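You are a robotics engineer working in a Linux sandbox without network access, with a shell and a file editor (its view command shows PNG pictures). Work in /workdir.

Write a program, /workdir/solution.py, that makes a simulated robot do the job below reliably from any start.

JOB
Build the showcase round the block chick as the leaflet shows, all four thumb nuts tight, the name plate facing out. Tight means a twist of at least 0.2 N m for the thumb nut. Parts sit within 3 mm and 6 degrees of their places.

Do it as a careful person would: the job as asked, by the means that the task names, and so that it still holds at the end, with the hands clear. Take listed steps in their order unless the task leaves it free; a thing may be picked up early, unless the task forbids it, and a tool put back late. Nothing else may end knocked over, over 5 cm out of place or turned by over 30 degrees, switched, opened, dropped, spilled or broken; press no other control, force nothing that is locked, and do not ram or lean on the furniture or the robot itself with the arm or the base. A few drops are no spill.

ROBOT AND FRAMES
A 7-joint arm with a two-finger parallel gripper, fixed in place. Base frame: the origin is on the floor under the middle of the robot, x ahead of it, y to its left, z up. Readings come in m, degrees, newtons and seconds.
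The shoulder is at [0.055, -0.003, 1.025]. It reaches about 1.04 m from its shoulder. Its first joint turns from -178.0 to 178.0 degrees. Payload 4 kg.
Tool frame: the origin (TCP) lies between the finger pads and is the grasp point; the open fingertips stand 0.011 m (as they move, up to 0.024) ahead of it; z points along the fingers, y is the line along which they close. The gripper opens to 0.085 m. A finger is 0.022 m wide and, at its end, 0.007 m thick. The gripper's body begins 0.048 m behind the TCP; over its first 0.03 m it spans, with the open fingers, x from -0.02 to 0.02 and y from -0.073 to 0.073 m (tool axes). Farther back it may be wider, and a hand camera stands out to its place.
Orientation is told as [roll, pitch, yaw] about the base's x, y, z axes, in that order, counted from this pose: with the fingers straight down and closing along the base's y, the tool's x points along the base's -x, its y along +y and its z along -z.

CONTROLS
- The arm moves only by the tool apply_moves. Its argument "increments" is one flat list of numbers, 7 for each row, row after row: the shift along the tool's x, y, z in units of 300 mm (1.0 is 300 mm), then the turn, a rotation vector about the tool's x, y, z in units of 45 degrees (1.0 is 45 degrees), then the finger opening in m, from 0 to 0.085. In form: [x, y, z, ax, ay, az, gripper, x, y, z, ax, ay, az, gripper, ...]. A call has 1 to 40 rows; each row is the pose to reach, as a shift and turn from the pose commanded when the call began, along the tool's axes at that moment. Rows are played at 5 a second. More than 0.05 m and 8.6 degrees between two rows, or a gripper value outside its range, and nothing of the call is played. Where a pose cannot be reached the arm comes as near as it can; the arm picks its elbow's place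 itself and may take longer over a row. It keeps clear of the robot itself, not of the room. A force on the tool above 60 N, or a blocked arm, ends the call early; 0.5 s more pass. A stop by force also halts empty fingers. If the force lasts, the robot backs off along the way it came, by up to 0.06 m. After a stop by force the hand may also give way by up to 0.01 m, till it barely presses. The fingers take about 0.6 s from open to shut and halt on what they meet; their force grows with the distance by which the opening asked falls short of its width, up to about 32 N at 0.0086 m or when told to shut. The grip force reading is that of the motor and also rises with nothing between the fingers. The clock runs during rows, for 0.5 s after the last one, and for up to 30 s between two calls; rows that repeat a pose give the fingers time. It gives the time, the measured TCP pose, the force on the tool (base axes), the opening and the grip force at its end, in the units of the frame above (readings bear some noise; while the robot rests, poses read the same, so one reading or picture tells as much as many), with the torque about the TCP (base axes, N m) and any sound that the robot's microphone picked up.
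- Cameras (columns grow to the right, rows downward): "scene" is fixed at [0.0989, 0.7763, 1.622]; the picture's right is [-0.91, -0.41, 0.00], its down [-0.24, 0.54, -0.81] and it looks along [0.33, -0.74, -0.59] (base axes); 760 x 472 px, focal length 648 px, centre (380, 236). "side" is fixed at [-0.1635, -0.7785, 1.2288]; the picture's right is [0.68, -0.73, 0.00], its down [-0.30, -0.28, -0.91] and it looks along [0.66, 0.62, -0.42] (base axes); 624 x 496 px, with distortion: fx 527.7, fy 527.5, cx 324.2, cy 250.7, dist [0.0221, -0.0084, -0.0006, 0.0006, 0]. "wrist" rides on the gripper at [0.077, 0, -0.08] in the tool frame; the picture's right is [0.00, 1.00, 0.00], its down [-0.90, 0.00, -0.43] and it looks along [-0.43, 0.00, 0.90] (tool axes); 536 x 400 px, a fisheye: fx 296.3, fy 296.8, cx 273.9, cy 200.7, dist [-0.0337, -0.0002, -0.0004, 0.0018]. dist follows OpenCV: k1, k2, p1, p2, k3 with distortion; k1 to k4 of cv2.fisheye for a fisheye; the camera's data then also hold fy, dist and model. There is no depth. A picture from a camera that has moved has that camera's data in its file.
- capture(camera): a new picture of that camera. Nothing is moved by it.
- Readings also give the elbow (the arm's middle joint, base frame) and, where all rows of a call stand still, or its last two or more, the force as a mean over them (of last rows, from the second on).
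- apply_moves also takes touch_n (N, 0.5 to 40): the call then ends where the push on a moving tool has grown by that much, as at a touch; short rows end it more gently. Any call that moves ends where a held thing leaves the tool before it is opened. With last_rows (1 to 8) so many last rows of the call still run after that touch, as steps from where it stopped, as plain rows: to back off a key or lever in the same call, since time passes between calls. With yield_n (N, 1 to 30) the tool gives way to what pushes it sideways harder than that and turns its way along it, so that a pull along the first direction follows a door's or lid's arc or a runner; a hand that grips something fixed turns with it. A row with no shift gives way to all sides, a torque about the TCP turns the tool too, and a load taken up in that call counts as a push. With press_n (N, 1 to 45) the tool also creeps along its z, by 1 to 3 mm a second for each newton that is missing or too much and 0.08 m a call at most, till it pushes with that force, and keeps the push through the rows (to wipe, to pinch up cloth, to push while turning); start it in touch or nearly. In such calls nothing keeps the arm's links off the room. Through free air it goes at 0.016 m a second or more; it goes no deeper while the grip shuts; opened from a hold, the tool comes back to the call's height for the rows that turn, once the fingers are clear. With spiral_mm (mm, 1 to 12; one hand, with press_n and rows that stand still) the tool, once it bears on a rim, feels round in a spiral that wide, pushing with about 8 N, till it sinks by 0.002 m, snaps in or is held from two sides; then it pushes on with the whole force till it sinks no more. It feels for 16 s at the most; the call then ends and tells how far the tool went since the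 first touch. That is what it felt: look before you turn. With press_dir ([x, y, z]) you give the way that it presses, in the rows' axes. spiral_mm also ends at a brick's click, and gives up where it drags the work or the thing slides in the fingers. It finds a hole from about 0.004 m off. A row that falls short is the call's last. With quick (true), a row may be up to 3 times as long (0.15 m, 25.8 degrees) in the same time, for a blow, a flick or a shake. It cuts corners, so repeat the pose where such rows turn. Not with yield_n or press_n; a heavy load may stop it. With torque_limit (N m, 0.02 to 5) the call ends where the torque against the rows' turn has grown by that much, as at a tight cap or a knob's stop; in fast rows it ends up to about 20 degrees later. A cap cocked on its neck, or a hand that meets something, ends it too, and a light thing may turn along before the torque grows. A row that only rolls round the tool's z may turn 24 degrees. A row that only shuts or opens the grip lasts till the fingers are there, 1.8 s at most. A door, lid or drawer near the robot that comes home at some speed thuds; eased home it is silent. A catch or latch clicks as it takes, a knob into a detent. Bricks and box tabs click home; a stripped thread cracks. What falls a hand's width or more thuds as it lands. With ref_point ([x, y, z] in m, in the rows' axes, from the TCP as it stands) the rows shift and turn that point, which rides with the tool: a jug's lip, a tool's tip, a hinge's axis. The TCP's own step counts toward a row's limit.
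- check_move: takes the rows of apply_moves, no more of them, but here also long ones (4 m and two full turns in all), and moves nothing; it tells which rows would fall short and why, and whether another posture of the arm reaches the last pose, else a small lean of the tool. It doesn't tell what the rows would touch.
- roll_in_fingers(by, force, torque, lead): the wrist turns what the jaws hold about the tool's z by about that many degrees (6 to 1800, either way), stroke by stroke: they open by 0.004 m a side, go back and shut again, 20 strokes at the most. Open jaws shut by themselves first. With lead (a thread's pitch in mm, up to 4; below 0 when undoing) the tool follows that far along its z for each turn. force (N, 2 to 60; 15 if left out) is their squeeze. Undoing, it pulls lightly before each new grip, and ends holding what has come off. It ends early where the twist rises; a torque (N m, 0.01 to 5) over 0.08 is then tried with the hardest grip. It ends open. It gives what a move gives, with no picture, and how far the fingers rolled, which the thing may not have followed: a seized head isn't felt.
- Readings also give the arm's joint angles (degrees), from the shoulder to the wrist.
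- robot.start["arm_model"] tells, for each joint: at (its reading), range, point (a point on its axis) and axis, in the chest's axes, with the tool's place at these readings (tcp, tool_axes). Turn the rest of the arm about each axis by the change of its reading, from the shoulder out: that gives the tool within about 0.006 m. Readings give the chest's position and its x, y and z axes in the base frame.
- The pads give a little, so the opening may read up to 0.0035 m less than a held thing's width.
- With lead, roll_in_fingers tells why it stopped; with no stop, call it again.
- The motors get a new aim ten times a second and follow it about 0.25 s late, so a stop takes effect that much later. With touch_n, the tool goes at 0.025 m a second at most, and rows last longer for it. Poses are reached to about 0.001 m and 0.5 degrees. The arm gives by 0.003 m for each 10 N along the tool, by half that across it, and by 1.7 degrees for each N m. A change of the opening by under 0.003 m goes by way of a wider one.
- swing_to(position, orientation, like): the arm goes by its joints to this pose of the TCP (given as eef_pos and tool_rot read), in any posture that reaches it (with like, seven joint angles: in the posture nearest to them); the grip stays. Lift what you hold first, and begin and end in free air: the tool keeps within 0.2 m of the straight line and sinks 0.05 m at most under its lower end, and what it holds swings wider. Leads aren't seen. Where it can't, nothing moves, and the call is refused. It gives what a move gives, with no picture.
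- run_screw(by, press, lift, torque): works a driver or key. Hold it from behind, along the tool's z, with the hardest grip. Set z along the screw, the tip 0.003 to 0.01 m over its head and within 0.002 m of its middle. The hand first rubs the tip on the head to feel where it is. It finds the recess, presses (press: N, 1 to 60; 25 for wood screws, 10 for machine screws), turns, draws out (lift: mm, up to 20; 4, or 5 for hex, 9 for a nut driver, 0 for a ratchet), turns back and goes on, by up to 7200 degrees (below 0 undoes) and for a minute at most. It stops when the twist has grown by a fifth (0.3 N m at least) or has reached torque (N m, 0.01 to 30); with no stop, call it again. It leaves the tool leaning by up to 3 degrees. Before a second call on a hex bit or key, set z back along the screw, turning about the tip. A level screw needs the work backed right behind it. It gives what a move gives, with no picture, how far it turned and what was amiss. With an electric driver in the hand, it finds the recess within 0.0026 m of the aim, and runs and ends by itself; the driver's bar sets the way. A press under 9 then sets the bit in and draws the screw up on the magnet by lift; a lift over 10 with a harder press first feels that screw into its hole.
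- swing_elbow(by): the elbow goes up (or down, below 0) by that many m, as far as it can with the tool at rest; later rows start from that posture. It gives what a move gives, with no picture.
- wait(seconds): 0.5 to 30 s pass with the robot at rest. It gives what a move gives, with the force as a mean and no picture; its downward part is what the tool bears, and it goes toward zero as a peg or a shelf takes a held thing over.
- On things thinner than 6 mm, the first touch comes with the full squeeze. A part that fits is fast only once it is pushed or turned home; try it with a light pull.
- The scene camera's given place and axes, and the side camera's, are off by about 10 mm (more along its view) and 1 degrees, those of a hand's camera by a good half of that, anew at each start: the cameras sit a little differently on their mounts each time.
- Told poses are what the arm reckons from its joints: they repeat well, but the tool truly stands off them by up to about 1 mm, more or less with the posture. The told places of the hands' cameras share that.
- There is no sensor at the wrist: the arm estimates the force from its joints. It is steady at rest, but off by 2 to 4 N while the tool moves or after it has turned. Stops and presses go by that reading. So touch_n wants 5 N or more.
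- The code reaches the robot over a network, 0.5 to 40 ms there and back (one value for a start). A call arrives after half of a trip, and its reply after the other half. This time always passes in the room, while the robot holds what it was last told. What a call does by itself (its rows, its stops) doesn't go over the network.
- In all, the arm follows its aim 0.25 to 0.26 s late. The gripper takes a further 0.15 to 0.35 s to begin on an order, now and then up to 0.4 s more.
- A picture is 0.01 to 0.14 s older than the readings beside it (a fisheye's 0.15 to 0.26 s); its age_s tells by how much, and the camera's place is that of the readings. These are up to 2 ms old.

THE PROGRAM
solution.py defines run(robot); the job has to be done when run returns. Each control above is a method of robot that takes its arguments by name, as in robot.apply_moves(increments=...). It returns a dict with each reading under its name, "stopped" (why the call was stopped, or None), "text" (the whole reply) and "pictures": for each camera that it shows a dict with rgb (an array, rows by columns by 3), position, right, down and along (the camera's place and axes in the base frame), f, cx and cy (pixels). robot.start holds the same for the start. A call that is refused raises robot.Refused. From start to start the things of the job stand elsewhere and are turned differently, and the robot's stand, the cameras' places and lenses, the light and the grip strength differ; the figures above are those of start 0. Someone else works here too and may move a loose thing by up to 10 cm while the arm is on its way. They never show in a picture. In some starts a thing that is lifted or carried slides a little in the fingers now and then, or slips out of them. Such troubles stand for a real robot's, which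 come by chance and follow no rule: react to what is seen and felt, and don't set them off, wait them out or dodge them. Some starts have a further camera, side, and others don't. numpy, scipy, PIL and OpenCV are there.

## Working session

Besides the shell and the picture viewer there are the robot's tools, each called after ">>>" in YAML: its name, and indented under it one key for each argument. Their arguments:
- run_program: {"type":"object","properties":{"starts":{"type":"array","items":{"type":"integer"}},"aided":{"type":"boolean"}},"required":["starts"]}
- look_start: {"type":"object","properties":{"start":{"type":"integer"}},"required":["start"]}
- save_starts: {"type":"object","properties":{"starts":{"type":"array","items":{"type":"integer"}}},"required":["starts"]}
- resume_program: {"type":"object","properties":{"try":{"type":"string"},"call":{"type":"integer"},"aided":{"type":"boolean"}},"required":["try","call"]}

Start 0 reads:
time_s: 0.0
eef_pos: [0.2418, -0.3674, 1.1002]
tool_rot: [0.0, 0.0, 0.1]
contact_force: [0.0, 0.0, 0.0]
wrist_torque: [0.0, 0.0, 0.0]
opening: 0.0851
grasp_force: 0.1
joint angles: [-61.7, 13.2, 2.9, 81.3, -0.7, 85.5, -115.4]
elbow: [0.101, -0.0869, 1.4339]
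chest position: [0.0, 0.0, 1.0248]
chest axes: [[1.0, 0.0004, 0.0], [-0.0004, 1.0, 0.0], [0.0, 0.0, 1.0]]
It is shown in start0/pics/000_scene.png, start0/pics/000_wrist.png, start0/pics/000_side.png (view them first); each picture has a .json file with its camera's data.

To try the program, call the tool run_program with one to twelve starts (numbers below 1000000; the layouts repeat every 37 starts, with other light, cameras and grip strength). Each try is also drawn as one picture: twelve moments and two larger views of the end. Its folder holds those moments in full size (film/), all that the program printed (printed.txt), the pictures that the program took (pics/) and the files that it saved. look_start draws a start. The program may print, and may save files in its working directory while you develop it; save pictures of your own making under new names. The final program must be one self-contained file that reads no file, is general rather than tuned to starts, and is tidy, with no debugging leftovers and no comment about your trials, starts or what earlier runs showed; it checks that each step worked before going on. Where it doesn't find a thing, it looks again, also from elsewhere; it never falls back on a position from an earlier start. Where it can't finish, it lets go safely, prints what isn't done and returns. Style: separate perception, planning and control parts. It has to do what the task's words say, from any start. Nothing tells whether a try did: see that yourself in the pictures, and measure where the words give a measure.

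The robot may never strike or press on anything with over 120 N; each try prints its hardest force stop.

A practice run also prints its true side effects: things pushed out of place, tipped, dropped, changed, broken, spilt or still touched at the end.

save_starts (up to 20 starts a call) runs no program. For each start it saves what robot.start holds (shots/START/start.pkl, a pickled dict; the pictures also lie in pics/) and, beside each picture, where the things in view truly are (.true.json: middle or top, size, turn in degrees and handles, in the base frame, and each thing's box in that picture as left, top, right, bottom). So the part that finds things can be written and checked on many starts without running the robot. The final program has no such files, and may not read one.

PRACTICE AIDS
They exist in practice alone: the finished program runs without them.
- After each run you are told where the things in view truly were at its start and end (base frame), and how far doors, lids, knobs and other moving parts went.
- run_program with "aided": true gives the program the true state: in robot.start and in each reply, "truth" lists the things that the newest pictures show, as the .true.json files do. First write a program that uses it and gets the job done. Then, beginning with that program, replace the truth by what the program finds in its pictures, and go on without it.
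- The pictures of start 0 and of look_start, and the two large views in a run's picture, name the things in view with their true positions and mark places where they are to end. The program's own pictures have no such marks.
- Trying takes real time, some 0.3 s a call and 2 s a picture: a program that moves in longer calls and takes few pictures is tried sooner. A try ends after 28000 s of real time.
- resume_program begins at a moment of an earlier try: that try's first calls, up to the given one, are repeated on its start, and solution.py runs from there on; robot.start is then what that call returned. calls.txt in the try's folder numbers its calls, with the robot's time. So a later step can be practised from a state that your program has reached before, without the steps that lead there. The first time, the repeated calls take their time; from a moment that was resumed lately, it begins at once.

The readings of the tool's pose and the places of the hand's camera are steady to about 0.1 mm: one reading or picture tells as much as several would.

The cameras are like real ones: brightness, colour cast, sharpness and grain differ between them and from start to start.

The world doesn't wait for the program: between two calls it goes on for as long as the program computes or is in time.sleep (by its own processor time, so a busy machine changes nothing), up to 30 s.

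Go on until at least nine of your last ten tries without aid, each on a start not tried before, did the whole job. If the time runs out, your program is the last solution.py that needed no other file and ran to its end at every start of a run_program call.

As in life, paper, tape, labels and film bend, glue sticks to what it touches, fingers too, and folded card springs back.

```bash
cd /workdir; ls -laR . | head -60; cat start0/pics/*.json
```

```text
.:
total 16
drwxr-xr-x  4 agent agent 4096 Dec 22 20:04 .
drwxr-xr-x 22 root  root  4096 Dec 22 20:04 ..
drwxr-xr-x  2 agent agent 4096 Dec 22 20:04 pics
drwxr-xr-x  3 agent agent 4096 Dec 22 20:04 start0

./pics:
total 8
drwxr-xr-x 2 agent agent 4096 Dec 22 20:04 .
drwxr-xr-x 4 agent agent 4096 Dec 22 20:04 ..

./start0:
total 12
drwxr-xr-x 3 agent agent 4096 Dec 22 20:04 .
drwxr-xr-x 4 agent agent 4096 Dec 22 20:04 ..
drwxr-xr-x 2 agent agent 4096 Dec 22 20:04 pics

./start0/pics:
total 1292
drwxr-xr-x 2 agent agent   4096 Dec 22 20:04 .
drwxr-xr-x 3 agent agent   4096 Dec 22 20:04 ..
-rw-r--r-- 1 agent agent    195 Jan  1  1970 000_scene.json
-rw-r--r-- 1 agent agent 515612 Jan  1  1970 000_scene.png
-rw-r--r-- 1 agent agent    279 Jan  1  1970 000_side.json
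-rw-r--r-- 1 agent agent 450413 Jan  1  1970 000_side.png
-rw-r--r-- 1 agent agent    274 Jan  1  1970 000_wrist.json
-rw-r--r-- 1 agent agent 332202 Jan  1  1970 000_wrist.png
{"position": [0.0989, 0.7763, 1.622], "right": [-0.9123, -0.4096, 0.0], "down": [-0.2407, 0.5363, -0.809], "along": [0.3313, -0.738, -0.5878], "f": 648.4, "cx": 380.0, "cy": 236.0, "age_s": 0.12}{"position": [-0.1635, -0.7785, 1.2288], "right": [0.6831, -0.7303, 0.0], "down": [-0.3032, -0.2836, -0.9098], "along": [0.6644, 0.6215, -0.4151], "f": 527.7, "cx": 324.2, "cy": 250.7, "fy": 527.5, "dist": [0.0221, -0.0084, -0.0006, 0.0006, 0], "model": "radial", "age_s": 0.091}{"position": [0.1654, -0.3672, 1.1798], "right": [-0.0009, 1.0, 0.0011], "down": [0.9026, 0.0004, 0.4304], "along": [0.4304, 0.0015, -0.9026], "f": 296.3, "cx": 273.9, "cy": 200.7, "fy": 296.8, "dist": [-0.0337, -0.0002, -0.0004, 0.0018], "model": "fisheye", "age_s": 0.197}
```

View /workdir/start0/pics/000_scene.png

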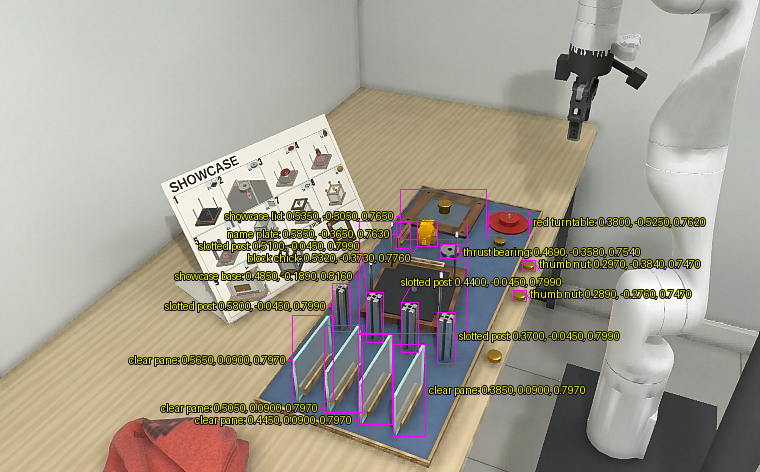

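View /workdir/start0/pics/000_wrist.png

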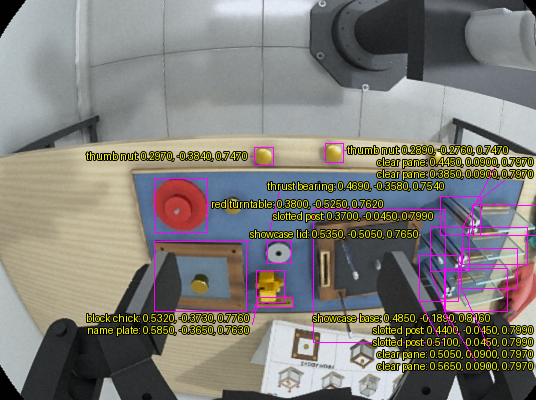

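View /workdir/start0/pics/000_side.png

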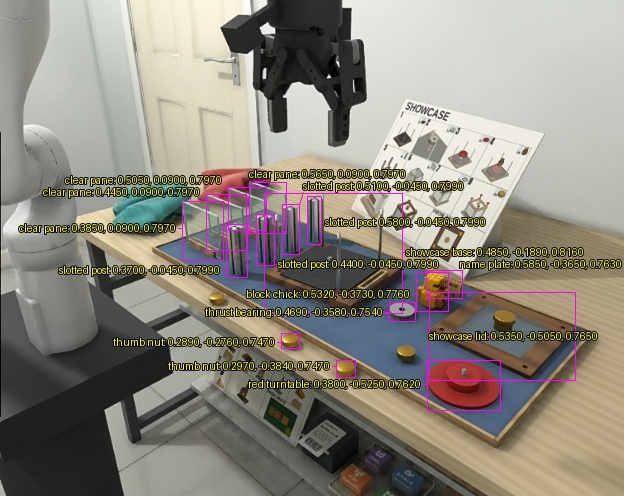

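>>> save_starts:
  starts: [0,1,2,3,4,5,6,7,8,9,10,11,12,13,14,15,16,17,18,19]

```text
shots/0: start.pkl, pics/000_scene.true.json, pics/000_wrist.true.json, pics/000_side.true.json
shots/1: start.pkl, pics/000_scene.true.json, pics/000_wrist.true.json, pics/000_side.true.json
shots/2: start.pkl, pics/000_scene.true.json, pics/000_wrist.true.json, pics/000_side.true.json
shots/3: start.pkl, pics/000_scene.true.json, pics/000_wrist.true.json, pics/000_side.true.json
shots/4: start.pkl, pics/000_scene.true.json, pics/000_wrist.true.json, pics/000_side.true.json
shots/5: start.pkl, pics/000_scene.true.json, pics/000_wrist.true.json, pics/000_side.true.json
shots/6: start.pkl, pics/000_scene.true.json, pics/000_wrist.true.json, pics/000_side.true.json
shots/7: start.pkl, pics/000_scene.true.json, pics/000_wrist.true.json, pics/000_side.true.json
shots/8: start.pkl, pics/000_scene.true.json, pics/000_wrist.true.json, pics/000_side.true.json
shots/9: start.pkl, pics/000_scene.true.json, pics/000_wrist.true.json, pics/000_side.true.json
shots/10: start.pkl, pics/000_scene.true.json, pics/000_wrist.true.json, pics/000_side.true.json
shots/11: start.pkl, pics/000_scene.true.json, pics/000_wrist.true.json, pics/000_side.true.json
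shots/12: start.pkl, pics/000_scene.true.json, pics/000_wrist.true.json, pics/000_side.true.json
shots/13: start.pkl, pics/000_scene.true.json, pics/000_wrist.true.json, pics/000_side.true.json
shots/14: start.pkl, pics/000_scene.true.json, pics/000_wrist.true.json, pics/000_side.true.json
shots/15: start.pkl, pics/000_scene.true.json, pics/000_wrist.true.json, pics/000_side.true.json
shots/16: start.pkl, pics/000_scene.true.json, pics/000_wrist.true.json, pics/000_side.true.json
shots/17: start.pkl, pics/000_scene.true.json, pics/000_wrist.true.json, pics/000_side.true.json
shots/18: start.pkl, pics/000_scene.true.json, pics/000_wrist.true.json, pics/000_side.true.json
shots/19: start.pkl, pics/000_scene.true.json, pics/000_wrist.true.json, pics/000_side.true.json
```

```bash
cd /workdir; ls -R shots | head -40; nproc; free -g; python3 -c "
import numpy, scipy, cv2, PIL, sys; print(sys.version, numpy.__version__, scipy.__version__, cv2.__version__, PIL.__version__)"; pip list 2>/dev/null
```

```text
shots:
0
1
10
11
12
13
14
15
16
17
18
19
2
3
4
5
6
7
8
9

shots/0:
pics
start.pkl

shots/0/pics:
000_scene.json
000_scene.png
000_scene.true.json
000_side.json
000_side.png
000_side.true.json
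000_wrist.json
000_wrist.png
000_wrist.true.json

shots/1:
pics
start.pkl
2
               total        used        free      shared  buff/cache   available
Mem:               3           0           3           0           0           3
Swap:              0           0           0
3.13.15 (main, Aug  5 2026, 12:25:43) [GCC 15.3.0] 2.3.5 1.16.1 4.12.0 12.3.0
```

```bash
cd /workdir; cat shots/0/pics/000_scene.true.json; echo; python3 -c "
import pickle
d=pickle.load(open('shots/0/start.pkl','rb'))
for k,v in d.items():
    if k=='pictures':
        for c,p in v.items(): print(c,{a:(b if a!='rgb' else b.shape) for a,b in p.items()})
    else: print(k,v)
"
```

```text
{"time_s": 0.0, "things": [{"name": "showcase base", "centre": [0.485, -0.189, 0.816], "size": [0.176, 0.196, 0.134], "yaw": 7.0, "tilt": 0, "foot_top_z": [0.749, 0.883], "box": [359, 221, 467, 333]}, {"name": "thrust bearing", "centre": [0.469, -0.358, 0.754], "size": [0.042, 0.042, 0.01], "yaw": 166.0, "tilt": 0, "foot_top_z": [0.749, 0.759], "box": [440, 244, 459, 258]}, {"name": "red turntable", "centre": [0.38, -0.525, 0.762], "size": [0.096, 0.096, 0.027], "yaw": -90.0, "tilt": 0, "foot_top_z": [0.749, 0.776], "box": [488, 211, 529, 235]}, {"name": "block chick", "centre": [0.532, -0.373, 0.776], "size": [0.04, 0.048, 0.054], "yaw": 7.0, "tilt": 0, "foot_top_z": [0.749, 0.803], "box": [417, 219, 437, 246]}, {"name": "showcase lid", "centre": [0.535, -0.505, 0.765], "size": [0.164, 0.164, 0.032], "yaw": -90.0, "tilt": 0, "foot_top_z": [0.749, 0.781], "box": [400, 189, 486, 239]}, {"name": "slotted post", "centre": [0.37, -0.045, 0.799], "size": [0.022, 0.022, 0.1], "yaw": -90.0, "tilt": 0, "foot_top_z": [0.749, 0.849], "box": [437, 312, 455, 363]}, {"name": "clear pane", "centre": [0.385, 0.09, 0.797],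 "size": [0.123, 0.004, 0.095], "yaw": -90.0, "tilt": 0, "foot_top_z": [0.749, 0.844], "box": [393, 344, 425, 436]}, {"name": "slotted post", "centre": [0.44, -0.045, 0.799], "size": [0.022, 0.022, 0.1], "yaw": -90.0, "tilt": 0, "foot_top_z": [0.749, 0.849], "box": [401, 302, 418, 352]}, {"name": "clear pane", "centre": [0.445, 0.09, 0.797], "size": [0.123, 0.004, 0.095], "yaw": -90.0, "tilt": 0, "foot_top_z": [0.749, 0.844], "box": [358, 334, 392, 424]}, {"name": "slotted post", "centre": [0.51, -0.045, 0.799], "size": [0.022, 0.022, 0.1], "yaw": -90.0, "tilt": 0, "foot_top_z": [0.749, 0.849], "box": [366, 292, 383, 342]}, {"name": "clear pane", "centre": [0.505, 0.09, 0.797], "size": [0.123, 0.004, 0.095], "yaw": -90.0, "tilt": 0, "foot_top_z": [0.749, 0.844], "box": [324, 325, 362, 412]}, {"name": "slotted post", "centre": [0.58, -0.045, 0.799], "size": [0.022, 0.022, 0.1], "yaw": -90.0, "tilt": 0, "foot_top_z": [0.749, 0.849], "box": [332, 283, 350, 331]}, {"name": "clear pane", "centre": [0.565, 0.09, 0.797], "size": [0.123, 0.004, 0.095], "yaw": -90.0, "tilt": 0, "foot_top_z": [0.749, 0.844], "box": [292, 315, 333, 401]}, {"name": "name plate", "centre": [0.585, -0.365, 0.763], "size": [0.072, 0.004, 0.028], "yaw": -90.0, "tilt": 0, "foot_top_z": [0.749, 0.777], "box": [396, 222, 410, 248]}, {"name": "thumb nut", "centre": [0.297, -0.384, 0.747], "size": [0.027, 0.027, 0.014], "yaw": 74.0, "tilt": 0, "foot_top_z": [0.74, 0.754], "box": [522, 260, 535, 271]}, {"name": "thumb nut", "centre": [0.289, -0.276, 0.747], "size": [0.027, 0.027, 0.014], "yaw": 69.0, "tilt": 0, "foot_top_z": [0.74, 0.754], "box": [513, 290, 526, 301]}]}
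stopped None
text time_s: 0.0
eef_pos: [0.2418, -0.3674, 1.1002]
tool_rot: [0.0, 0.0, 0.1]
contact_force: [0.0, 0.0, 0.0]
wrist_torque: [0.0, 0.0, 0.0]
opening: 0.0851
grasp_force: 0.1
joint angles: [-61.7, 13.2, 2.9, 81.3, -0.7, 85.5, -115.4]
elbow: [0.101, -0.0869, 1.4339]
chest position: [0.0, 0.0, 1.0248]
chest axes: [[1.0, 0.0004, 0.0], [-0.0004, 1.0, 0.0], [0.0, 0.0, 1.0]]
time_s 0.0
eef_pos [0.2418, -0.3674, 1.1002]
tool_rot [0.0, 0.0, 0.1]
contact_force [0.0, 0.0, 0.0]
wrist_torque [0.0, 0.0, 0.0]
opening 0.0851
grasp_force 0.1
joint angles [-61.7, 13.2, 2.9, 81.3, -0.7, 85.5, -115.4]
elbow [0.101, -0.0869, 1.4339]
chest position [0.0, 0.0, 1.0248]
chest axes [[1.0, 0.0004, 0.0], [-0.0004, 1.0, 0.0], [0.0, 0.0, 1.0]]
scene {'position': array([0.0989, 0.7763, 1.622 ]), 'right': array([-0.9123, -0.4096,  0.    ]), 'down': array([-0.2407,  0.5363, -0.809 ]), 'along': array([ 0.3313, -0.738 , -0.5878]), 'f': 648.4, 'cx': 380.0, 'cy': 236.0, 'age_s': 0.12, 'rgb': (472, 760, 3)}
wrist {'position': array([ 0.1654, -0.3672,  1.1798]), 'right': array([-9.0e-04,  1.0e+00,  1.1e-03]), 'down': array([9.026e-01, 4.000e-04, 4.304e-01]), 'along': array([ 0.4304,  0.0015, -0.9026]), 'f': 296.3, 'cx': 273.9, 'cy': 200.7, 'fy': 296.8, 'dist': array([-0.0337, -0.0002, -0.0004,  0.0018]), 'model': 'fisheye', 'age_s': 0.197, 'rgb': (400, 536, 3)}
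side {'position': array([-0.1635, -0.7785,  1.2288]), 'right': array([ 0.6831, -0.7303,  0.    ]), 'down': array([-0.3032, -0.2836, -0.9098]), 'along': array([ 0.6644,  0.6215, -0.4151]), 'f': 527.7, 'cx': 324.2, 'cy': 250.7, 'fy': 527.5, 'dist': array([ 0.0221, -0.0084, -0.0006,  0.0006,  0.    ]), 'model': 'radial', 'age_s': 0.091, 'rgb': (496, 624, 3)}
arm_model {'at': [-61.67, 13.2, 2.92, 81.31, -0.66, 85.49, -115.39], 'range': [[-175.0, 175.0], [-126.0, 126.0], [-175.0, 175.0], [2.0, 145.0], [-175.0, 175.0], [-117.0, 117.0], [-175.0, 175.0]], 'point': [[0.06, 0.0, -0.1284], [0.0553, -0.0025, 0.0], [0.0725, -0.0479, 0.2048], [0.101, -0.0874, 0.4096], [0.196, -0.2723, 0.3932], [0.2416, -0.3676, 0.3849], [0.2417, -0.3676, 0.2174]], 'axis': [[0.0, 0.0, 1.0], [0.8802, 0.4746, 0.0], [-0.1084, 0.201, -0.9736], [0.9026, 0.4304, -0.0116], [-0.4283, 0.9002, 0.0783], [0.903, 0.4296, -0.0002], [0.0001, 0.0003, 1.0]], 'slides': [False, False, False, False, False, False, False], 'tcp': [0.2417, -0.3676, 0.0754], 'tool_axes': [[-1.0, -0.001, 0.0001], [-0.001, 1.0, -0.0003], [-0.0001, -0.0003, -1.0]]}
```

```bash
cd /workdir; mkdir -p tmp; python3 -c "
import cv2
for c in ['scene','side','wrist']:
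    im=cv2.imread(f'shots/0/pics/000_{c}.png'); cv2.imwrite(f'tmp/{c}.png',cv2.resize(im,None,fx=2.2,fy=2.2,interpolation=cv2.INTER_CUBIC))
"
```

```text
(no output)
```

View /workdir/tmp/scene.png

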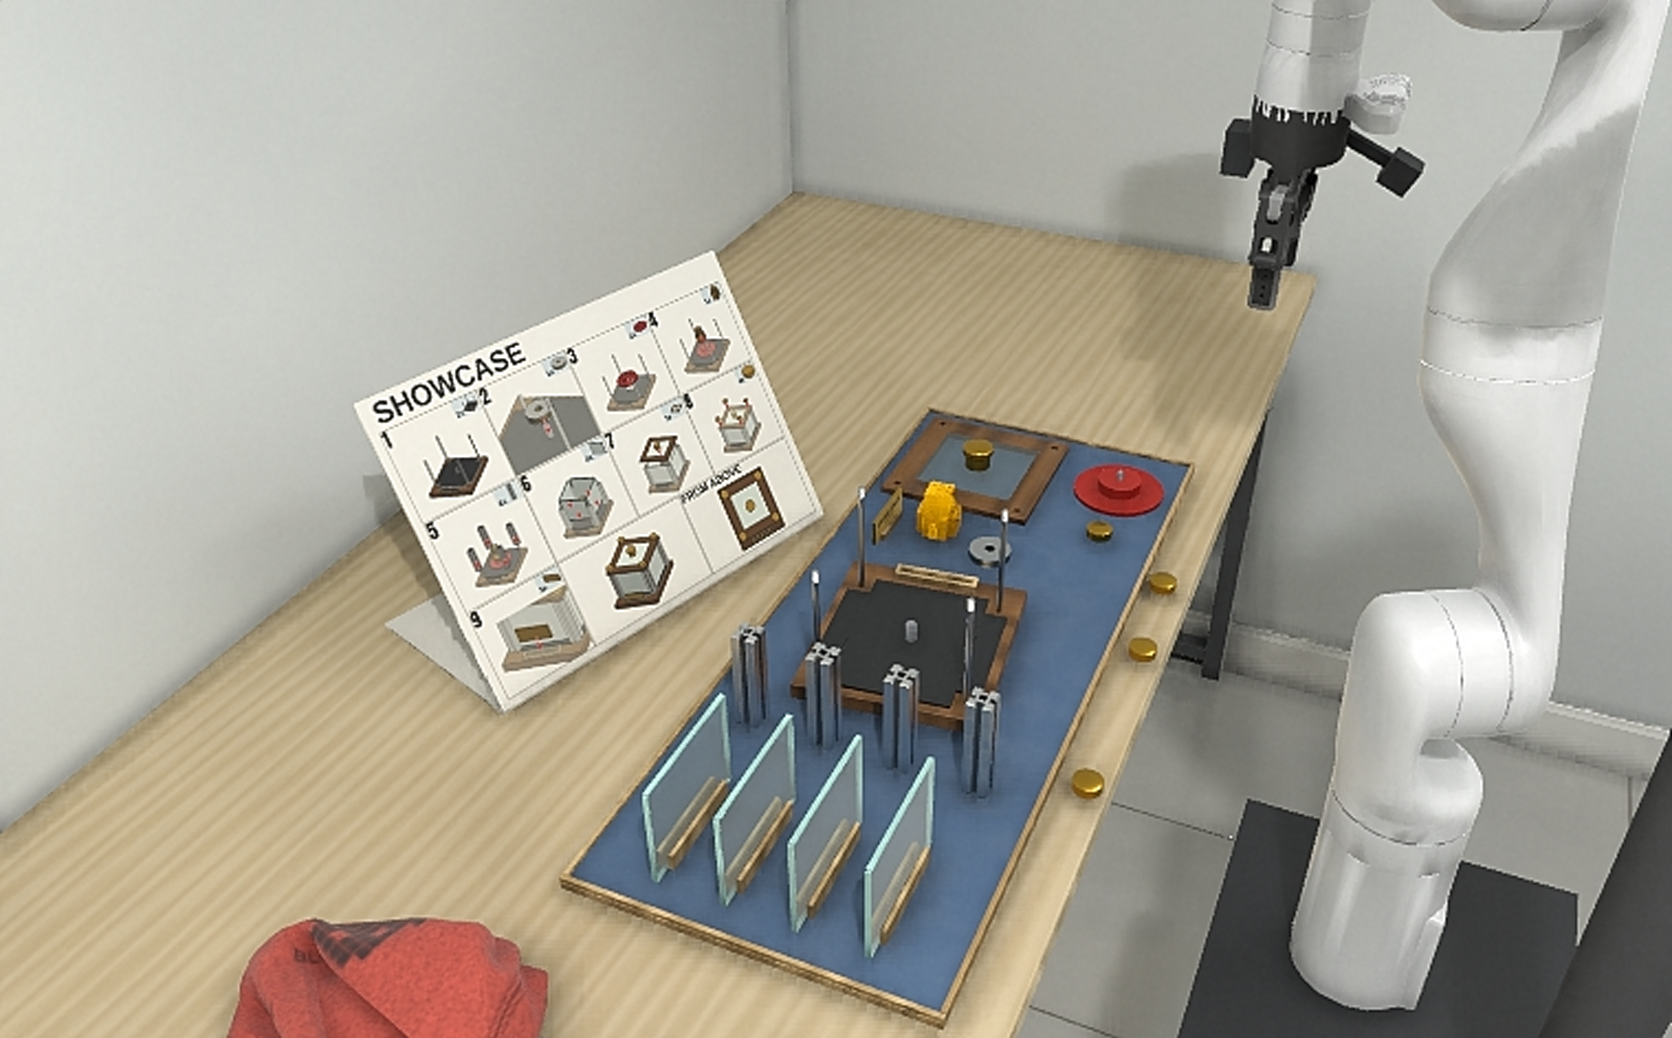

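View /workdir/tmp/side.png

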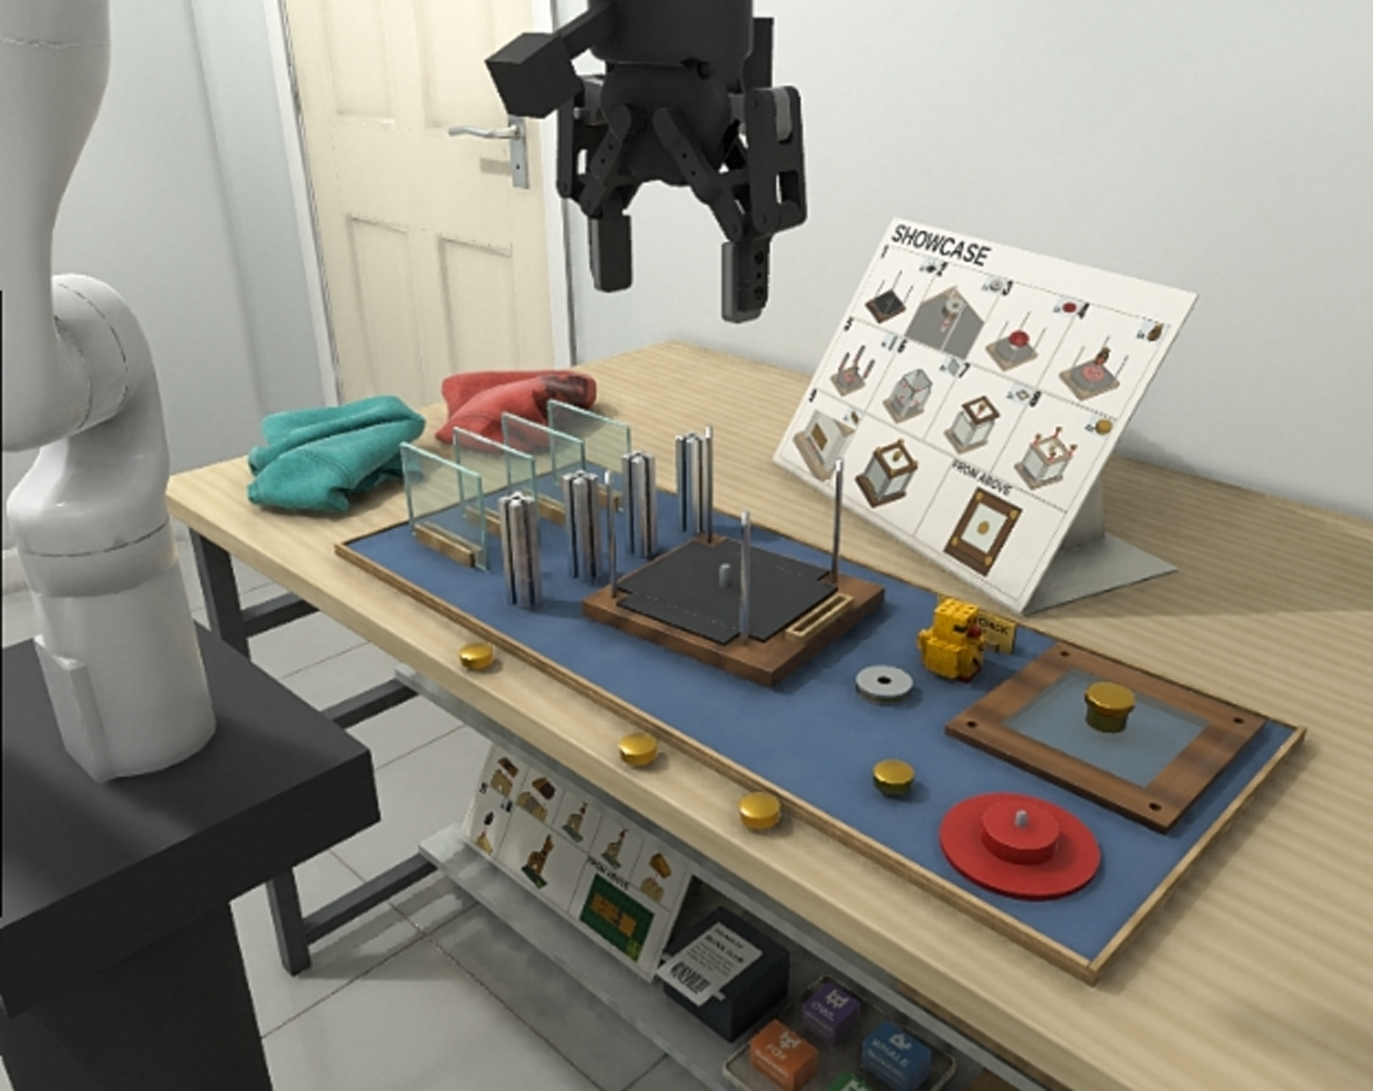

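View /workdir/tmp/wrist.png

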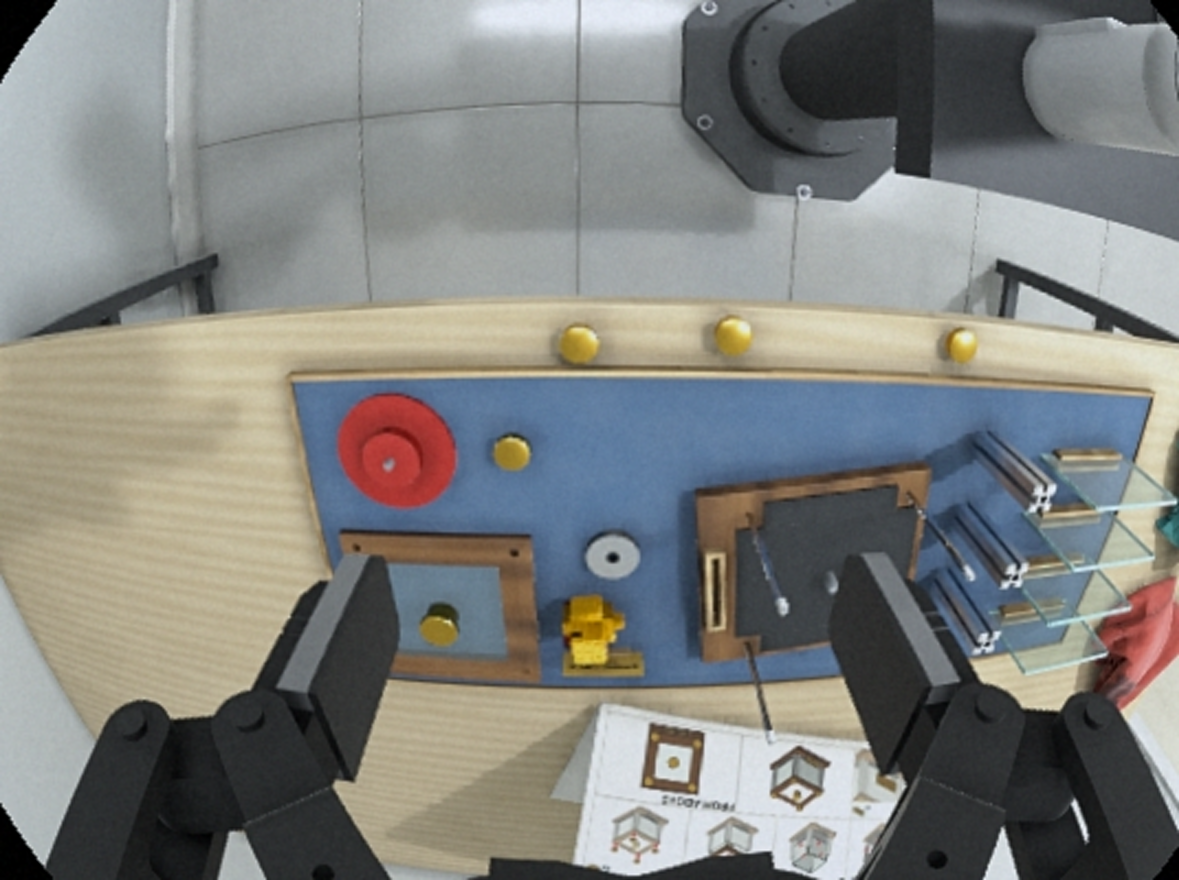

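>>> save_starts:
  starts: [20,21,22,23,24,25,26,27,28,29,30,31,32,33,34,35,36]

```text
shots/20: start.pkl, pics/000_scene.true.json, pics/000_wrist.true.json, pics/000_side.true.json
shots/21: start.pkl, pics/000_scene.true.json, pics/000_wrist.true.json, pics/000_side.true.json
shots/22: start.pkl, pics/000_scene.true.json, pics/000_wrist.true.json, pics/000_side.true.json
shots/23: start.pkl, pics/000_scene.true.json, pics/000_wrist.true.json, pics/000_side.true.json
shots/24: start.pkl, pics/000_scene.true.json, pics/000_wrist.true.json, pics/000_side.true.json
shots/25: start.pkl, pics/000_scene.true.json, pics/000_wrist.true.json, pics/000_side.true.json
shots/26: start.pkl, pics/000_scene.true.json, pics/000_wrist.true.json, pics/000_side.true.json
shots/27: start.pkl, pics/000_scene.true.json, pics/000_wrist.true.json, pics/000_side.true.json
shots/28: start.pkl, pics/000_scene.true.json, pics/000_wrist.true.json, pics/000_side.true.json
shots/29: start.pkl, pics/000_scene.true.json, pics/000_wrist.true.json, pics/000_side.true.json
shots/30: start.pkl, pics/000_scene.true.json, pics/000_wrist.true.json, pics/000_side.true.json
shots/31: start.pkl, pics/000_scene.true.json, pics/000_wrist.true.json, pics/000_side.true.json
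shots/32: start.pkl, pics/000_scene.true.json, pics/000_wrist.true.json, pics/000_side.true.json
shots/33: start.pkl, pics/000_scene.true.json, pics/000_wrist.true.json, pics/000_side.true.json
shots/34: start.pkl, pics/000_scene.true.json, pics/000_wrist.true.json, pics/000_side.true.json
shots/35: start.pkl, pics/000_scene.true.json, pics/000_wrist.true.json, pics/000_side.true.json
shots/36: start.pkl, pics/000_scene.true.json, pics/000_wrist.true.json, pics/000_side.true.json
```

```bash
cd /workdir; cat > tmp/summ.py <<'E'
import json,glob,pickle,sys
import numpy as np
for s in range(37):
    d=pickle.load(open(f'shots/{s}/start.pkl','rb'))
    T={}
    for f in glob.glob(f'shots/{s}/pics/*.true.json'):
        for t in json.load(open(f))['things']:
            T[(t['name'],tuple(t['centre']))]=t
    print('== start',s,d['eef_pos'],d['tool_rot'],'chest',d['chest position'],list(d['pictures']), np.round(d['arm_model']['point'][1],3))
    if s<6:
      for k in sorted(T):
        t=T[k]; print('   ',t['name'],t['centre'],t['size'],t['yaw'],t['tilt'],t['foot_top_z'], {a:b for a,b in t.items() if a not in('name','centre','size','yaw','tilt','foot_top_z','box')})
E
python3 tmp/summ.py
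```

```text
== start 0 [0.2418, -0.3674, 1.1002] [0.0, 0.0, 0.1] chest [0.0, 0.0, 1.0248] ['scene', 'wrist', 'side'] [ 0.055 -0.002  0.   ]
    block chick [0.532, -0.373, 0.776] [0.04, 0.048, 0.054] 7.0 0 [0.749, 0.803] {}
    clear pane [0.385, 0.09, 0.797] [0.123, 0.004, 0.095] -90.0 0 [0.749, 0.844] {}
    clear pane [0.445, 0.09, 0.797] [0.123, 0.004, 0.095] -90.0 0 [0.749, 0.844] {}
    clear pane [0.505, 0.09, 0.797] [0.123, 0.004, 0.095] -90.0 0 [0.749, 0.844] {}
    clear pane [0.565, 0.09, 0.797] [0.123, 0.004, 0.095] -90.0 0 [0.749, 0.844] {}
    name plate [0.585, -0.365, 0.763] [0.072, 0.004, 0.028] -90.0 0 [0.749, 0.777] {}
    red turntable [0.38, -0.525, 0.762] [0.096, 0.096, 0.027] -90.0 0 [0.749, 0.776] {}
    showcase base [0.485, -0.189, 0.816] [0.176, 0.196, 0.134] 7.0 0 [0.749, 0.883] {}
    showcase lid [0.535, -0.505, 0.765] [0.164, 0.164, 0.032] -90.0 0 [0.749, 0.781] {}
    slotted post [0.37, -0.045, 0.799] [0.022, 0.022, 0.1] -90.0 0 [0.749, 0.849] {}
    slotted post [0.44, -0.045, 0.799] [0.022, 0.022, 0.1] -90.0 0 [0.749, 0.849] {}
    slotted post [0.51, -0.045, 0.799] [0.022, 0.022, 0.1] -90.0 0 [0.749, 0.849] {}
    slotted post [0.58, -0.045, 0.799] [0.022, 0.022, 0.1] -90.0 0 [0.749, 0.849] {}
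    thrust bearing [0.469, -0.358, 0.754] [0.042, 0.042, 0.01] 166.0 0 [0.749, 0.759] {}
    thumb nut [0.289, -0.276, 0.747] [0.027, 0.027, 0.014] 69.0 0 [0.74, 0.754] {}
    thumb nut [0.297, -0.384, 0.747] [0.027, 0.027, 0.014] 74.0 0 [0.74, 0.754] {}
== start 1 [0.1684, 0.3937, 1.0181] [0.0, 0.0, 0.0] chest [-0.0001, 0.0, 1.0248] ['scene', 'wrist', 'side'] [ 0.065 -0.001  0.   ]
    block chick [0.64, 0.099, 0.776] [0.04, 0.048, 0.054] 116.0 0 [0.749, 0.803] {}
    clear pane [0.279, 0.477, 0.797] [0.123, 0.004, 0.095] -45.0 0 [0.749, 0.844] {}
    clear pane [0.322, 0.52, 0.797] [0.123, 0.004, 0.095] -45.0 0 [0.749, 0.844] {}
    clear pane [0.364, 0.562, 0.797] [0.123, 0.004, 0.095] -45.0 0 [0.749, 0.844] {}
    clear pane [0.407, 0.605, 0.797] [0.123, 0.004, 0.095] -45.0 0 [0.749, 0.844] {}
    name plate [0.742, 0.297, 0.763] [0.072, 0.004, 0.028] -45.0 0 [0.749, 0.777] {}
    red turntable [0.724, 0.01, 0.762] [0.096, 0.096, 0.027] 77.0 0 [0.749, 0.776] {}
    showcase base [0.58, 0.346, 0.816] [0.176, 0.196, 0.134] -45.0 0 [0.749, 0.883] {}
    showcase lid [0.806, 0.163, 0.765] [0.164, 0.164, 0.032] -45.0 0 [0.749, 0.781] {}
    slotted post [0.364, 0.371, 0.799] [0.022, 0.022, 0.1] -45.0 0 [0.749, 0.849] {}
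    slotted post [0.414, 0.421, 0.799] [0.022, 0.022, 0.1] -45.0 0 [0.749, 0.849] {}
    slotted post [0.463, 0.47, 0.799] [0.022, 0.022, 0.1] -45.0 0 [0.749, 0.849] {}
    slotted post [0.513, 0.52, 0.799] [0.022, 0.022, 0.1] -45.0 0 [0.749, 0.849] {}
    thrust bearing [0.462, 0.159, 0.745] [0.042, 0.042, 0.01] 43.0 0 [0.74, 0.75] {}
    thumb nut [0.257, 0.451, 0.756] [0.027, 0.027, 0.014] 92.0 0 [0.749, 0.763] {}
    thumb nut [0.326, 0.297, 0.747] [0.027, 0.027, 0.014] 67.0 0 [0.74, 0.754] {}
== start 2 [0.454, -0.0728, 1.0567] [0.0, 0.0, 0.0] chest [-0.0001, -0.0001, 1.0246] ['scene', 'wrist', 'side'] [ 0.061 -0.005  0.   ]
    block chick [0.49, -0.25, 0.776] [0.04, 0.048, 0.054] -175.0 0 [0.749, 0.803] {}
    clear pane [0.385, 0.19, 0.797] [0.123, 0.004, 0.095] -90.0 0 [0.749, 0.844] {}
    clear pane [0.445, 0.19, 0.797] [0.123, 0.004, 0.095] -90.0 0 [0.749, 0.844] {}
    clear pane [0.505, 0.19, 0.797] [0.123, 0.004, 0.095] -90.0 0 [0.749, 0.844] {}
    clear pane [0.565, 0.19, 0.797] [0.123, 0.004, 0.095] -90.0 0 [0.749, 0.844] {}
    name plate [0.585, -0.265, 0.763] [0.072, 0.004, 0.028] -90.0 0 [0.749, 0.777] {}
    red turntable [0.387, -0.367, 0.762] [0.096, 0.096, 0.027] 93.0 0 [0.749, 0.776] {}
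    showcase base [0.499, -0.095, 0.816] [0.176, 0.196, 0.134] 101.0 0 [0.749, 0.883] {}
    showcase lid [0.535, -0.405, 0.765] [0.164, 0.164, 0.032] -90.0 0 [0.749, 0.781] {}
    slotted post [0.37, 0.055, 0.799] [0.022, 0.022, 0.1] -90.0 0 [0.749, 0.849] {}
    slotted post [0.44, 0.055, 0.799] [0.022, 0.022, 0.1] -90.0 0 [0.749, 0.849] {}
    slotted post [0.51, 0.055, 0.799] [0.022, 0.022, 0.1] -90.0 0 [0.749, 0.849] {}
    slotted post [0.58, 0.055, 0.799] [0.022, 0.022, 0.1] -90.0 0 [0.749, 0.849] {}
    thrust bearing [0.405, -0.27, 0.754] [0.042, 0.042, 0.01] 77.0 0 [0.749, 0.759] {}
    thumb nut [0.294, 0.129, 0.747] [0.027, 0.027, 0.014] -14.0 0 [0.74, 0.754] {}
    thumb nut [0.387, 0.291, 0.75] [0.027, 0.027, 0.014] -16.0 32 [0.735, 0.766] {}
== start 3 [0.077, 0.4532, 1.0375] [0.1, 0.0, 0.0] chest [0.0, -0.0001, 1.0248] ['scene', 'wrist', 'side'] [ 0.065 -0.     0.   ]
    block chick [0.316, 0.273, 0.776] [0.04, 0.048, 0.054] 125.0 0 [0.749, 0.803] {}
    clear pane [0.103, 0.513, 0.797] [0.123, 0.004, 0.095] -45.0 0 [0.749, 0.844] {}
    clear pane [0.145, 0.555, 0.797] [0.123, 0.004, 0.095] -45.0 0 [0.749, 0.844] {}
    clear pane [0.187, 0.598, 0.797] [0.123, 0.004, 0.095] -45.0 0 [0.749, 0.844] {}
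    clear pane [0.23, 0.64, 0.797] [0.123, 0.004, 0.095] -45.0 0 [0.749, 0.844] {}
    name plate [0.566, 0.332, 0.763] [0.072, 0.004, 0.028] -45.0 0 [0.749, 0.777] {}
    red turntable [0.534, 0.074, 0.762] [0.096, 0.096, 0.027] -45.0 0 [0.749, 0.776] {}
    showcase base [0.403, 0.382, 0.816] [0.176, 0.196, 0.134] -45.0 0 [0.749, 0.883] {}
    showcase lid [0.629, 0.198, 0.765] [0.164, 0.164, 0.032] -45.0 0 [0.749, 0.781] {}
    slotted post [0.187, 0.407, 0.799] [0.022, 0.022, 0.1] -45.0 0 [0.749, 0.849] {}
    slotted post [0.237, 0.456, 0.799] [0.022, 0.022, 0.1] -45.0 0 [0.749, 0.849] {}
    slotted post [0.286, 0.506, 0.799] [0.022, 0.022, 0.1] -45.0 0 [0.749, 0.849] {}
    slotted post [0.336, 0.555, 0.799] [0.022, 0.022, 0.1] -45.0 0 [0.749, 0.849] {}
    thrust bearing [0.377, 0.189, 0.754] [0.042, 0.042, 0.01] 147.0 0 [0.749, 0.759] {}
    thumb nut [0.112, 0.363, 0.747] [0.027, 0.027, 0.014] -109.0 0 [0.74, 0.754] {}
    thumb nut [0.261, 0.418, 0.756] [0.027, 0.027, 0.014] -17.0 0 [0.749, 0.763] {}
== start 4 [0.1195, 0.4357, 1.036] [0.0, 0.0, 0.0] chest [-0.0002, -0.0, 1.0248] ['scene', 'wrist', 'side'] [ 0.065 -0.001  0.   ]
    block chick [0.363, 0.196, 0.776] [0.04, 0.048, 0.054] -115.0 0 [0.749, 0.803] {}
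    clear pane [0.209, 0.407, 0.797] [0.123, 0.004, 0.095] -45.0 0 [0.749, 0.844] {}
    clear pane [0.251, 0.449, 0.797] [0.123, 0.004, 0.095] -45.0 0 [0.749, 0.844] {}
    clear pane [0.293, 0.491, 0.797] [0.123, 0.004, 0.095] -45.0 0 [0.749, 0.844] {}
    clear pane [0.336, 0.534, 0.797] [0.123, 0.004, 0.095] -45.0 0 [0.749, 0.844] {}
    name plate [0.672, 0.226, 0.763] [0.072, 0.004, 0.028] -45.0 0 [0.749, 0.777] {}
    red turntable [0.64, -0.032, 0.762] [0.096, 0.096, 0.027] -45.0 0 [0.749, 0.776] {}
    showcase base [0.508, 0.287, 0.816] [0.176, 0.196, 0.134] 140.0 0 [0.749, 0.883] {}
    showcase lid [0.735, 0.092, 0.765] [0.164, 0.164, 0.032] -45.0 0 [0.749, 0.781] {}
    slotted post [0.293, 0.301, 0.799] [0.022, 0.022, 0.1] -45.0 0 [0.749, 0.849] {}
    slotted post [0.343, 0.35, 0.799] [0.022, 0.022, 0.1] -45.0 0 [0.749, 0.849] {}
    slotted post [0.392, 0.4, 0.799] [0.022, 0.022, 0.1] -45.0 0 [0.749, 0.849] {}
    slotted post [0.442, 0.449, 0.799] [0.022, 0.022, 0.1] -45.0 0 [0.749, 0.849] {}
    thrust bearing [0.5, 0.059, 0.754] [0.042, 0.042, 0.01] 109.0 0 [0.749, 0.759] {}
    thumb nut [0.198, 0.289, 0.747] [0.027, 0.027, 0.014] 55.0 0 [0.74, 0.754] {}
    thumb nut [0.274, 0.204, 0.747] [0.027, 0.027, 0.014] -40.0 0 [0.74, 0.754] {}
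== start 5 [0.4599, -0.0015, 1.0519] [0.0, 0.0, 0.0] chest [-0.0, -0.0003, 1.0249] ['scene', 'wrist', 'side'] [0.064 0.003 0.   ]
    block chick [0.539, 0.22, 0.776] [0.04, 0.048, 0.054] 67.0 0 [0.749, 0.803] {}
    clear pane [0.173, 0.513, 0.797] [0.123, 0.004, 0.095] -45.0 0 [0.749, 0.844] {}
    clear pane [0.216, 0.555, 0.797] [0.123, 0.004, 0.095] -45.0 0 [0.749, 0.844] {}
    clear pane [0.258, 0.598, 0.797] [0.123, 0.004, 0.095] -45.0 0 [0.749, 0.844] {}
    clear pane [0.301, 0.64, 0.797] [0.123, 0.004, 0.095] -45.0 0 [0.749, 0.844] {}
    name plate [0.636, 0.332, 0.763] [0.072, 0.004, 0.028] -45.0 0 [0.749, 0.777] {}
    red turntable [0.605, 0.074, 0.762] [0.096, 0.096, 0.027] -45.0 0 [0.749, 0.776] {}
    showcase base [0.455, 0.402, 0.816] [0.176, 0.196, 0.134] 136.0 0 [0.749, 0.883] {}
    showcase lid [0.7, 0.198, 0.765] [0.164, 0.164, 0.032] -45.0 0 [0.749, 0.781] {}
    slotted post [0.258, 0.407, 0.799] [0.022, 0.022, 0.1] -45.0 0 [0.749, 0.849] {}
    slotted post [0.308, 0.456, 0.799] [0.022, 0.022, 0.1] -45.0 0 [0.749, 0.849] {}
    slotted post [0.357, 0.506, 0.799] [0.022, 0.022, 0.1] -45.0 0 [0.749, 0.849] {}
    slotted post [0.407, 0.555, 0.799] [0.022, 0.022, 0.1] -45.0 0 [0.749, 0.849] {}
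    thrust bearing [0.574, 0.31, 0.754] [0.042, 0.042, 0.01] 169.0 0 [0.749, 0.759] {}
    thumb nut [0.114, 0.51, 0.756] [0.027, 0.027, 0.014] -60.0 0 [0.749, 0.763] {}
    thumb nut [0.206, 0.419, 0.756] [0.027, 0.027, 0.014] 101.0 0 [0.749, 0.763] {}
== start 6 [0.1053, 0.3613, 1.0816] [0.0, 0.0, 0.0] chest [-0.0001, 0.0001, 1.0246] ['scene', 'wrist', 'side'] [ 0.065 -0.001  0.   ]
== start 7 [0.4732, 0.0418, 1.0162] [0.0, 0.1, -0.1] chest [0.0001, -0.0001, 1.0248] ['scene', 'wrist', 'side'] [ 0.056 -0.004  0.   ]
== start 8 [0.4313, 0.0474, 1.0997] [0.0, 0.0, 0.0] chest [-0.0001, 0.0001, 1.025] ['scene', 'wrist', 'side'] [ 0.056 -0.004  0.   ]
== start 9 [0.0725, 0.369, 1.0912] [0.0, 0.0, 0.0] chest [-0.0001, 0.0001, 1.0247] ['scene', 'wrist', 'side'] [ 0.065 -0.     0.   ]
== start 10 [0.4398, -0.2113, 1.0511] [0.1, -0.1, -0.1] chest [-0.0001, -0.0, 1.0247] ['scene', 'wrist', 'side'] [ 0.06  -0.005  0.   ]
== start 11 [0.5384, 0.0733, 0.9934] [0.0, 0.0, 0.0] chest [0.0001, -0.0, 1.0246] ['scene', 'wrist', 'side'] [ 0.058 -0.005  0.   ]
== start 12 [0.5429, 0.0116, 1.0007] [0.0, 0.0, 0.0] chest [-0.0, 0.0001, 1.0249] ['scene', 'wrist', 'side'] [ 0.057 -0.005  0.   ]
== start 13 [0.3954, 0.184, 1.0992] [0.1, 0.0, 0.0] chest [-0.0, -0.0, 1.0248] ['scene', 'wrist', 'side'] [ 0.06  -0.005  0.   ]
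== start 14 [0.3889, 0.3459, 1.0024] [0.0, 0.1, 0.0] chest [0.0002, -0.0002, 1.0248] ['scene', 'wrist', 'side'] [ 0.064 -0.004  0.   ]
== start 15 [0.1962, 0.4364, 1.0479] [0.0, 0.0, 0.0] chest [0.0001, -0.0001, 1.0248] ['scene', 'wrist', 'side'] [ 0.065 -0.002  0.   ]
== start 16 [0.4019, 0.2227, 1.1003] [0.0, 0.0, 0.0] chest [0.0, 0.0, 1.0248] ['scene', 'wrist', 'side'] [ 0.061 -0.005  0.   ]
== start 17 [0.4599, 0.0047, 1.0914] [0.0, -0.1, 0.0] chest [-0.0, -0.0, 1.0249] ['scene', 'wrist', 'side'] [ 0.056 -0.004  0.   ]
== start 18 [0.4941, -0.0948, 1.0265] [0.0, 0.0, 0.0] chest [-0.0002, -0.0002, 1.0245] ['scene', 'wrist', 'side'] [ 0.062 -0.005  0.   ]
== start 19 [0.2692, 0.3728, 1.0944] [0.0, 0.0, 0.0] chest [-0.0001, -0.0, 1.0247] ['scene', 'wrist', 'side'] [ 0.065 -0.003  0.   ]
== start 20 [0.4948, 0.0361, 1.0231] [0.1, 0.0, -0.1] chest [-0.0001, -0.0, 1.0249] ['scene', 'wrist', 'side'] [ 0.057 -0.005  0.   ]
== start 21 [0.2538, 0.3835, 1.0065] [0.0, 0.1, 0.0] chest [-0.0, 0.0001, 1.0248] ['scene', 'wrist', 'side'] [ 0.065 -0.002  0.   ]
== start 22 [0.4509, 0.0903, 1.062] [0.0, 0.0, 0.1] chest [0.0001, -0.0001, 1.025] ['scene', 'wrist', 'side'] [ 0.057 -0.005  0.   ]
== start 23 [0.1153, 0.4454, 1.0601] [0.1, 0.0, 0.0] chest [-0.0, -0.0, 1.0248] ['scene', 'wrist', 'side'] [ 0.065 -0.001  0.   ]
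== start 24 [0.339, 0.3103, 1.0634] [0.0, 0.0, 0.0] chest [0.0001, 0.0001, 1.0247] ['scene', 'wrist', 'side'] [ 0.064 -0.004  0.   ]
== start 25 [0.3196, 0.3314, 1.0142] [0.1, -0.1, 0.0] chest [0.0001, 0.0001, 1.0246] ['scene', 'wrist', 'side'] [ 0.064 -0.003  0.   ]
== start 26 [0.4585, 0.0367, 1.0869] [0.1, 0.0, 0.0] chest [-0.0, -0.0001, 1.0248] ['scene', 'wrist', 'side'] [ 0.056 -0.004  0.   ]
== start 27 [0.4584, -0.042, 1.033] [0.0, -0.1, -0.2] chest [0.0001, -0.0001, 1.0248] ['scene', 'wrist', 'side'] [0.065 0.003 0.   ]
== start 28 [0.5242, 0.0046, 0.9937] [0.0, 0.1, 0.0] chest [-0.0001, 0.0001, 1.0247] ['scene', 'wrist', 'side'] [ 0.057 -0.004  0.   ]
== start 29 [0.2125, 0.3828, 1.0991] [0.0, 0.0, 0.0] chest [-0.0001, -0.0001, 1.0248] ['scene', 'wrist', 'side'] [ 0.065 -0.002  0.   ]
== start 30 [0.4649, 0.0169, 1.0514] [0.0, -0.1, -0.1] chest [0.0001, -0.0, 1.025] ['scene', 'wrist', 'side'] [0.064 0.003 0.   ]
== start 31 [0.4584, 0.2925, 1.0337] [0.1, -0.1, -0.1] chest [0.0002, -0.0002, 1.0246] ['scene', 'wrist', 'side'] [ 0.063 -0.005  0.   ]
== start 32 [0.4251, 0.1283, 1.0165] [0.1, -0.1, 0.0] chest [-0.0, 0.0, 1.025] ['scene', 'wrist', 'side'] [ 0.058 -0.005  0.   ]
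== start 33 [0.282, 0.363, 1.1004] [0.0, 0.0, 0.0] chest [-0.0, -0.0001, 1.0247] ['scene', 'wrist', 'side'] [ 0.065 -0.003  0.   ]
== start 34 [0.4668, -0.0219, 1.0369] [0.0, 0.0, 0.0] chest [-0.0, -0.0001, 1.0248] ['scene', 'wrist', 'side'] [0.064 0.003 0.   ]
== start 35 [0.4324, 0.1958, 1.09] [0.1, -0.1, 0.0] chest [-0.0001, 0.0001, 1.0248] ['scene', 'wrist', 'side'] [ 0.06  -0.005  0.   ]
== start 36 [0.5194, -0.1596, 0.998] [0.1, -0.1, 0.0] chest [0.0, 0.0, 1.0249] ['scene', 'wrist', 'side'] [ 0.06  -0.005  0.   ]
```

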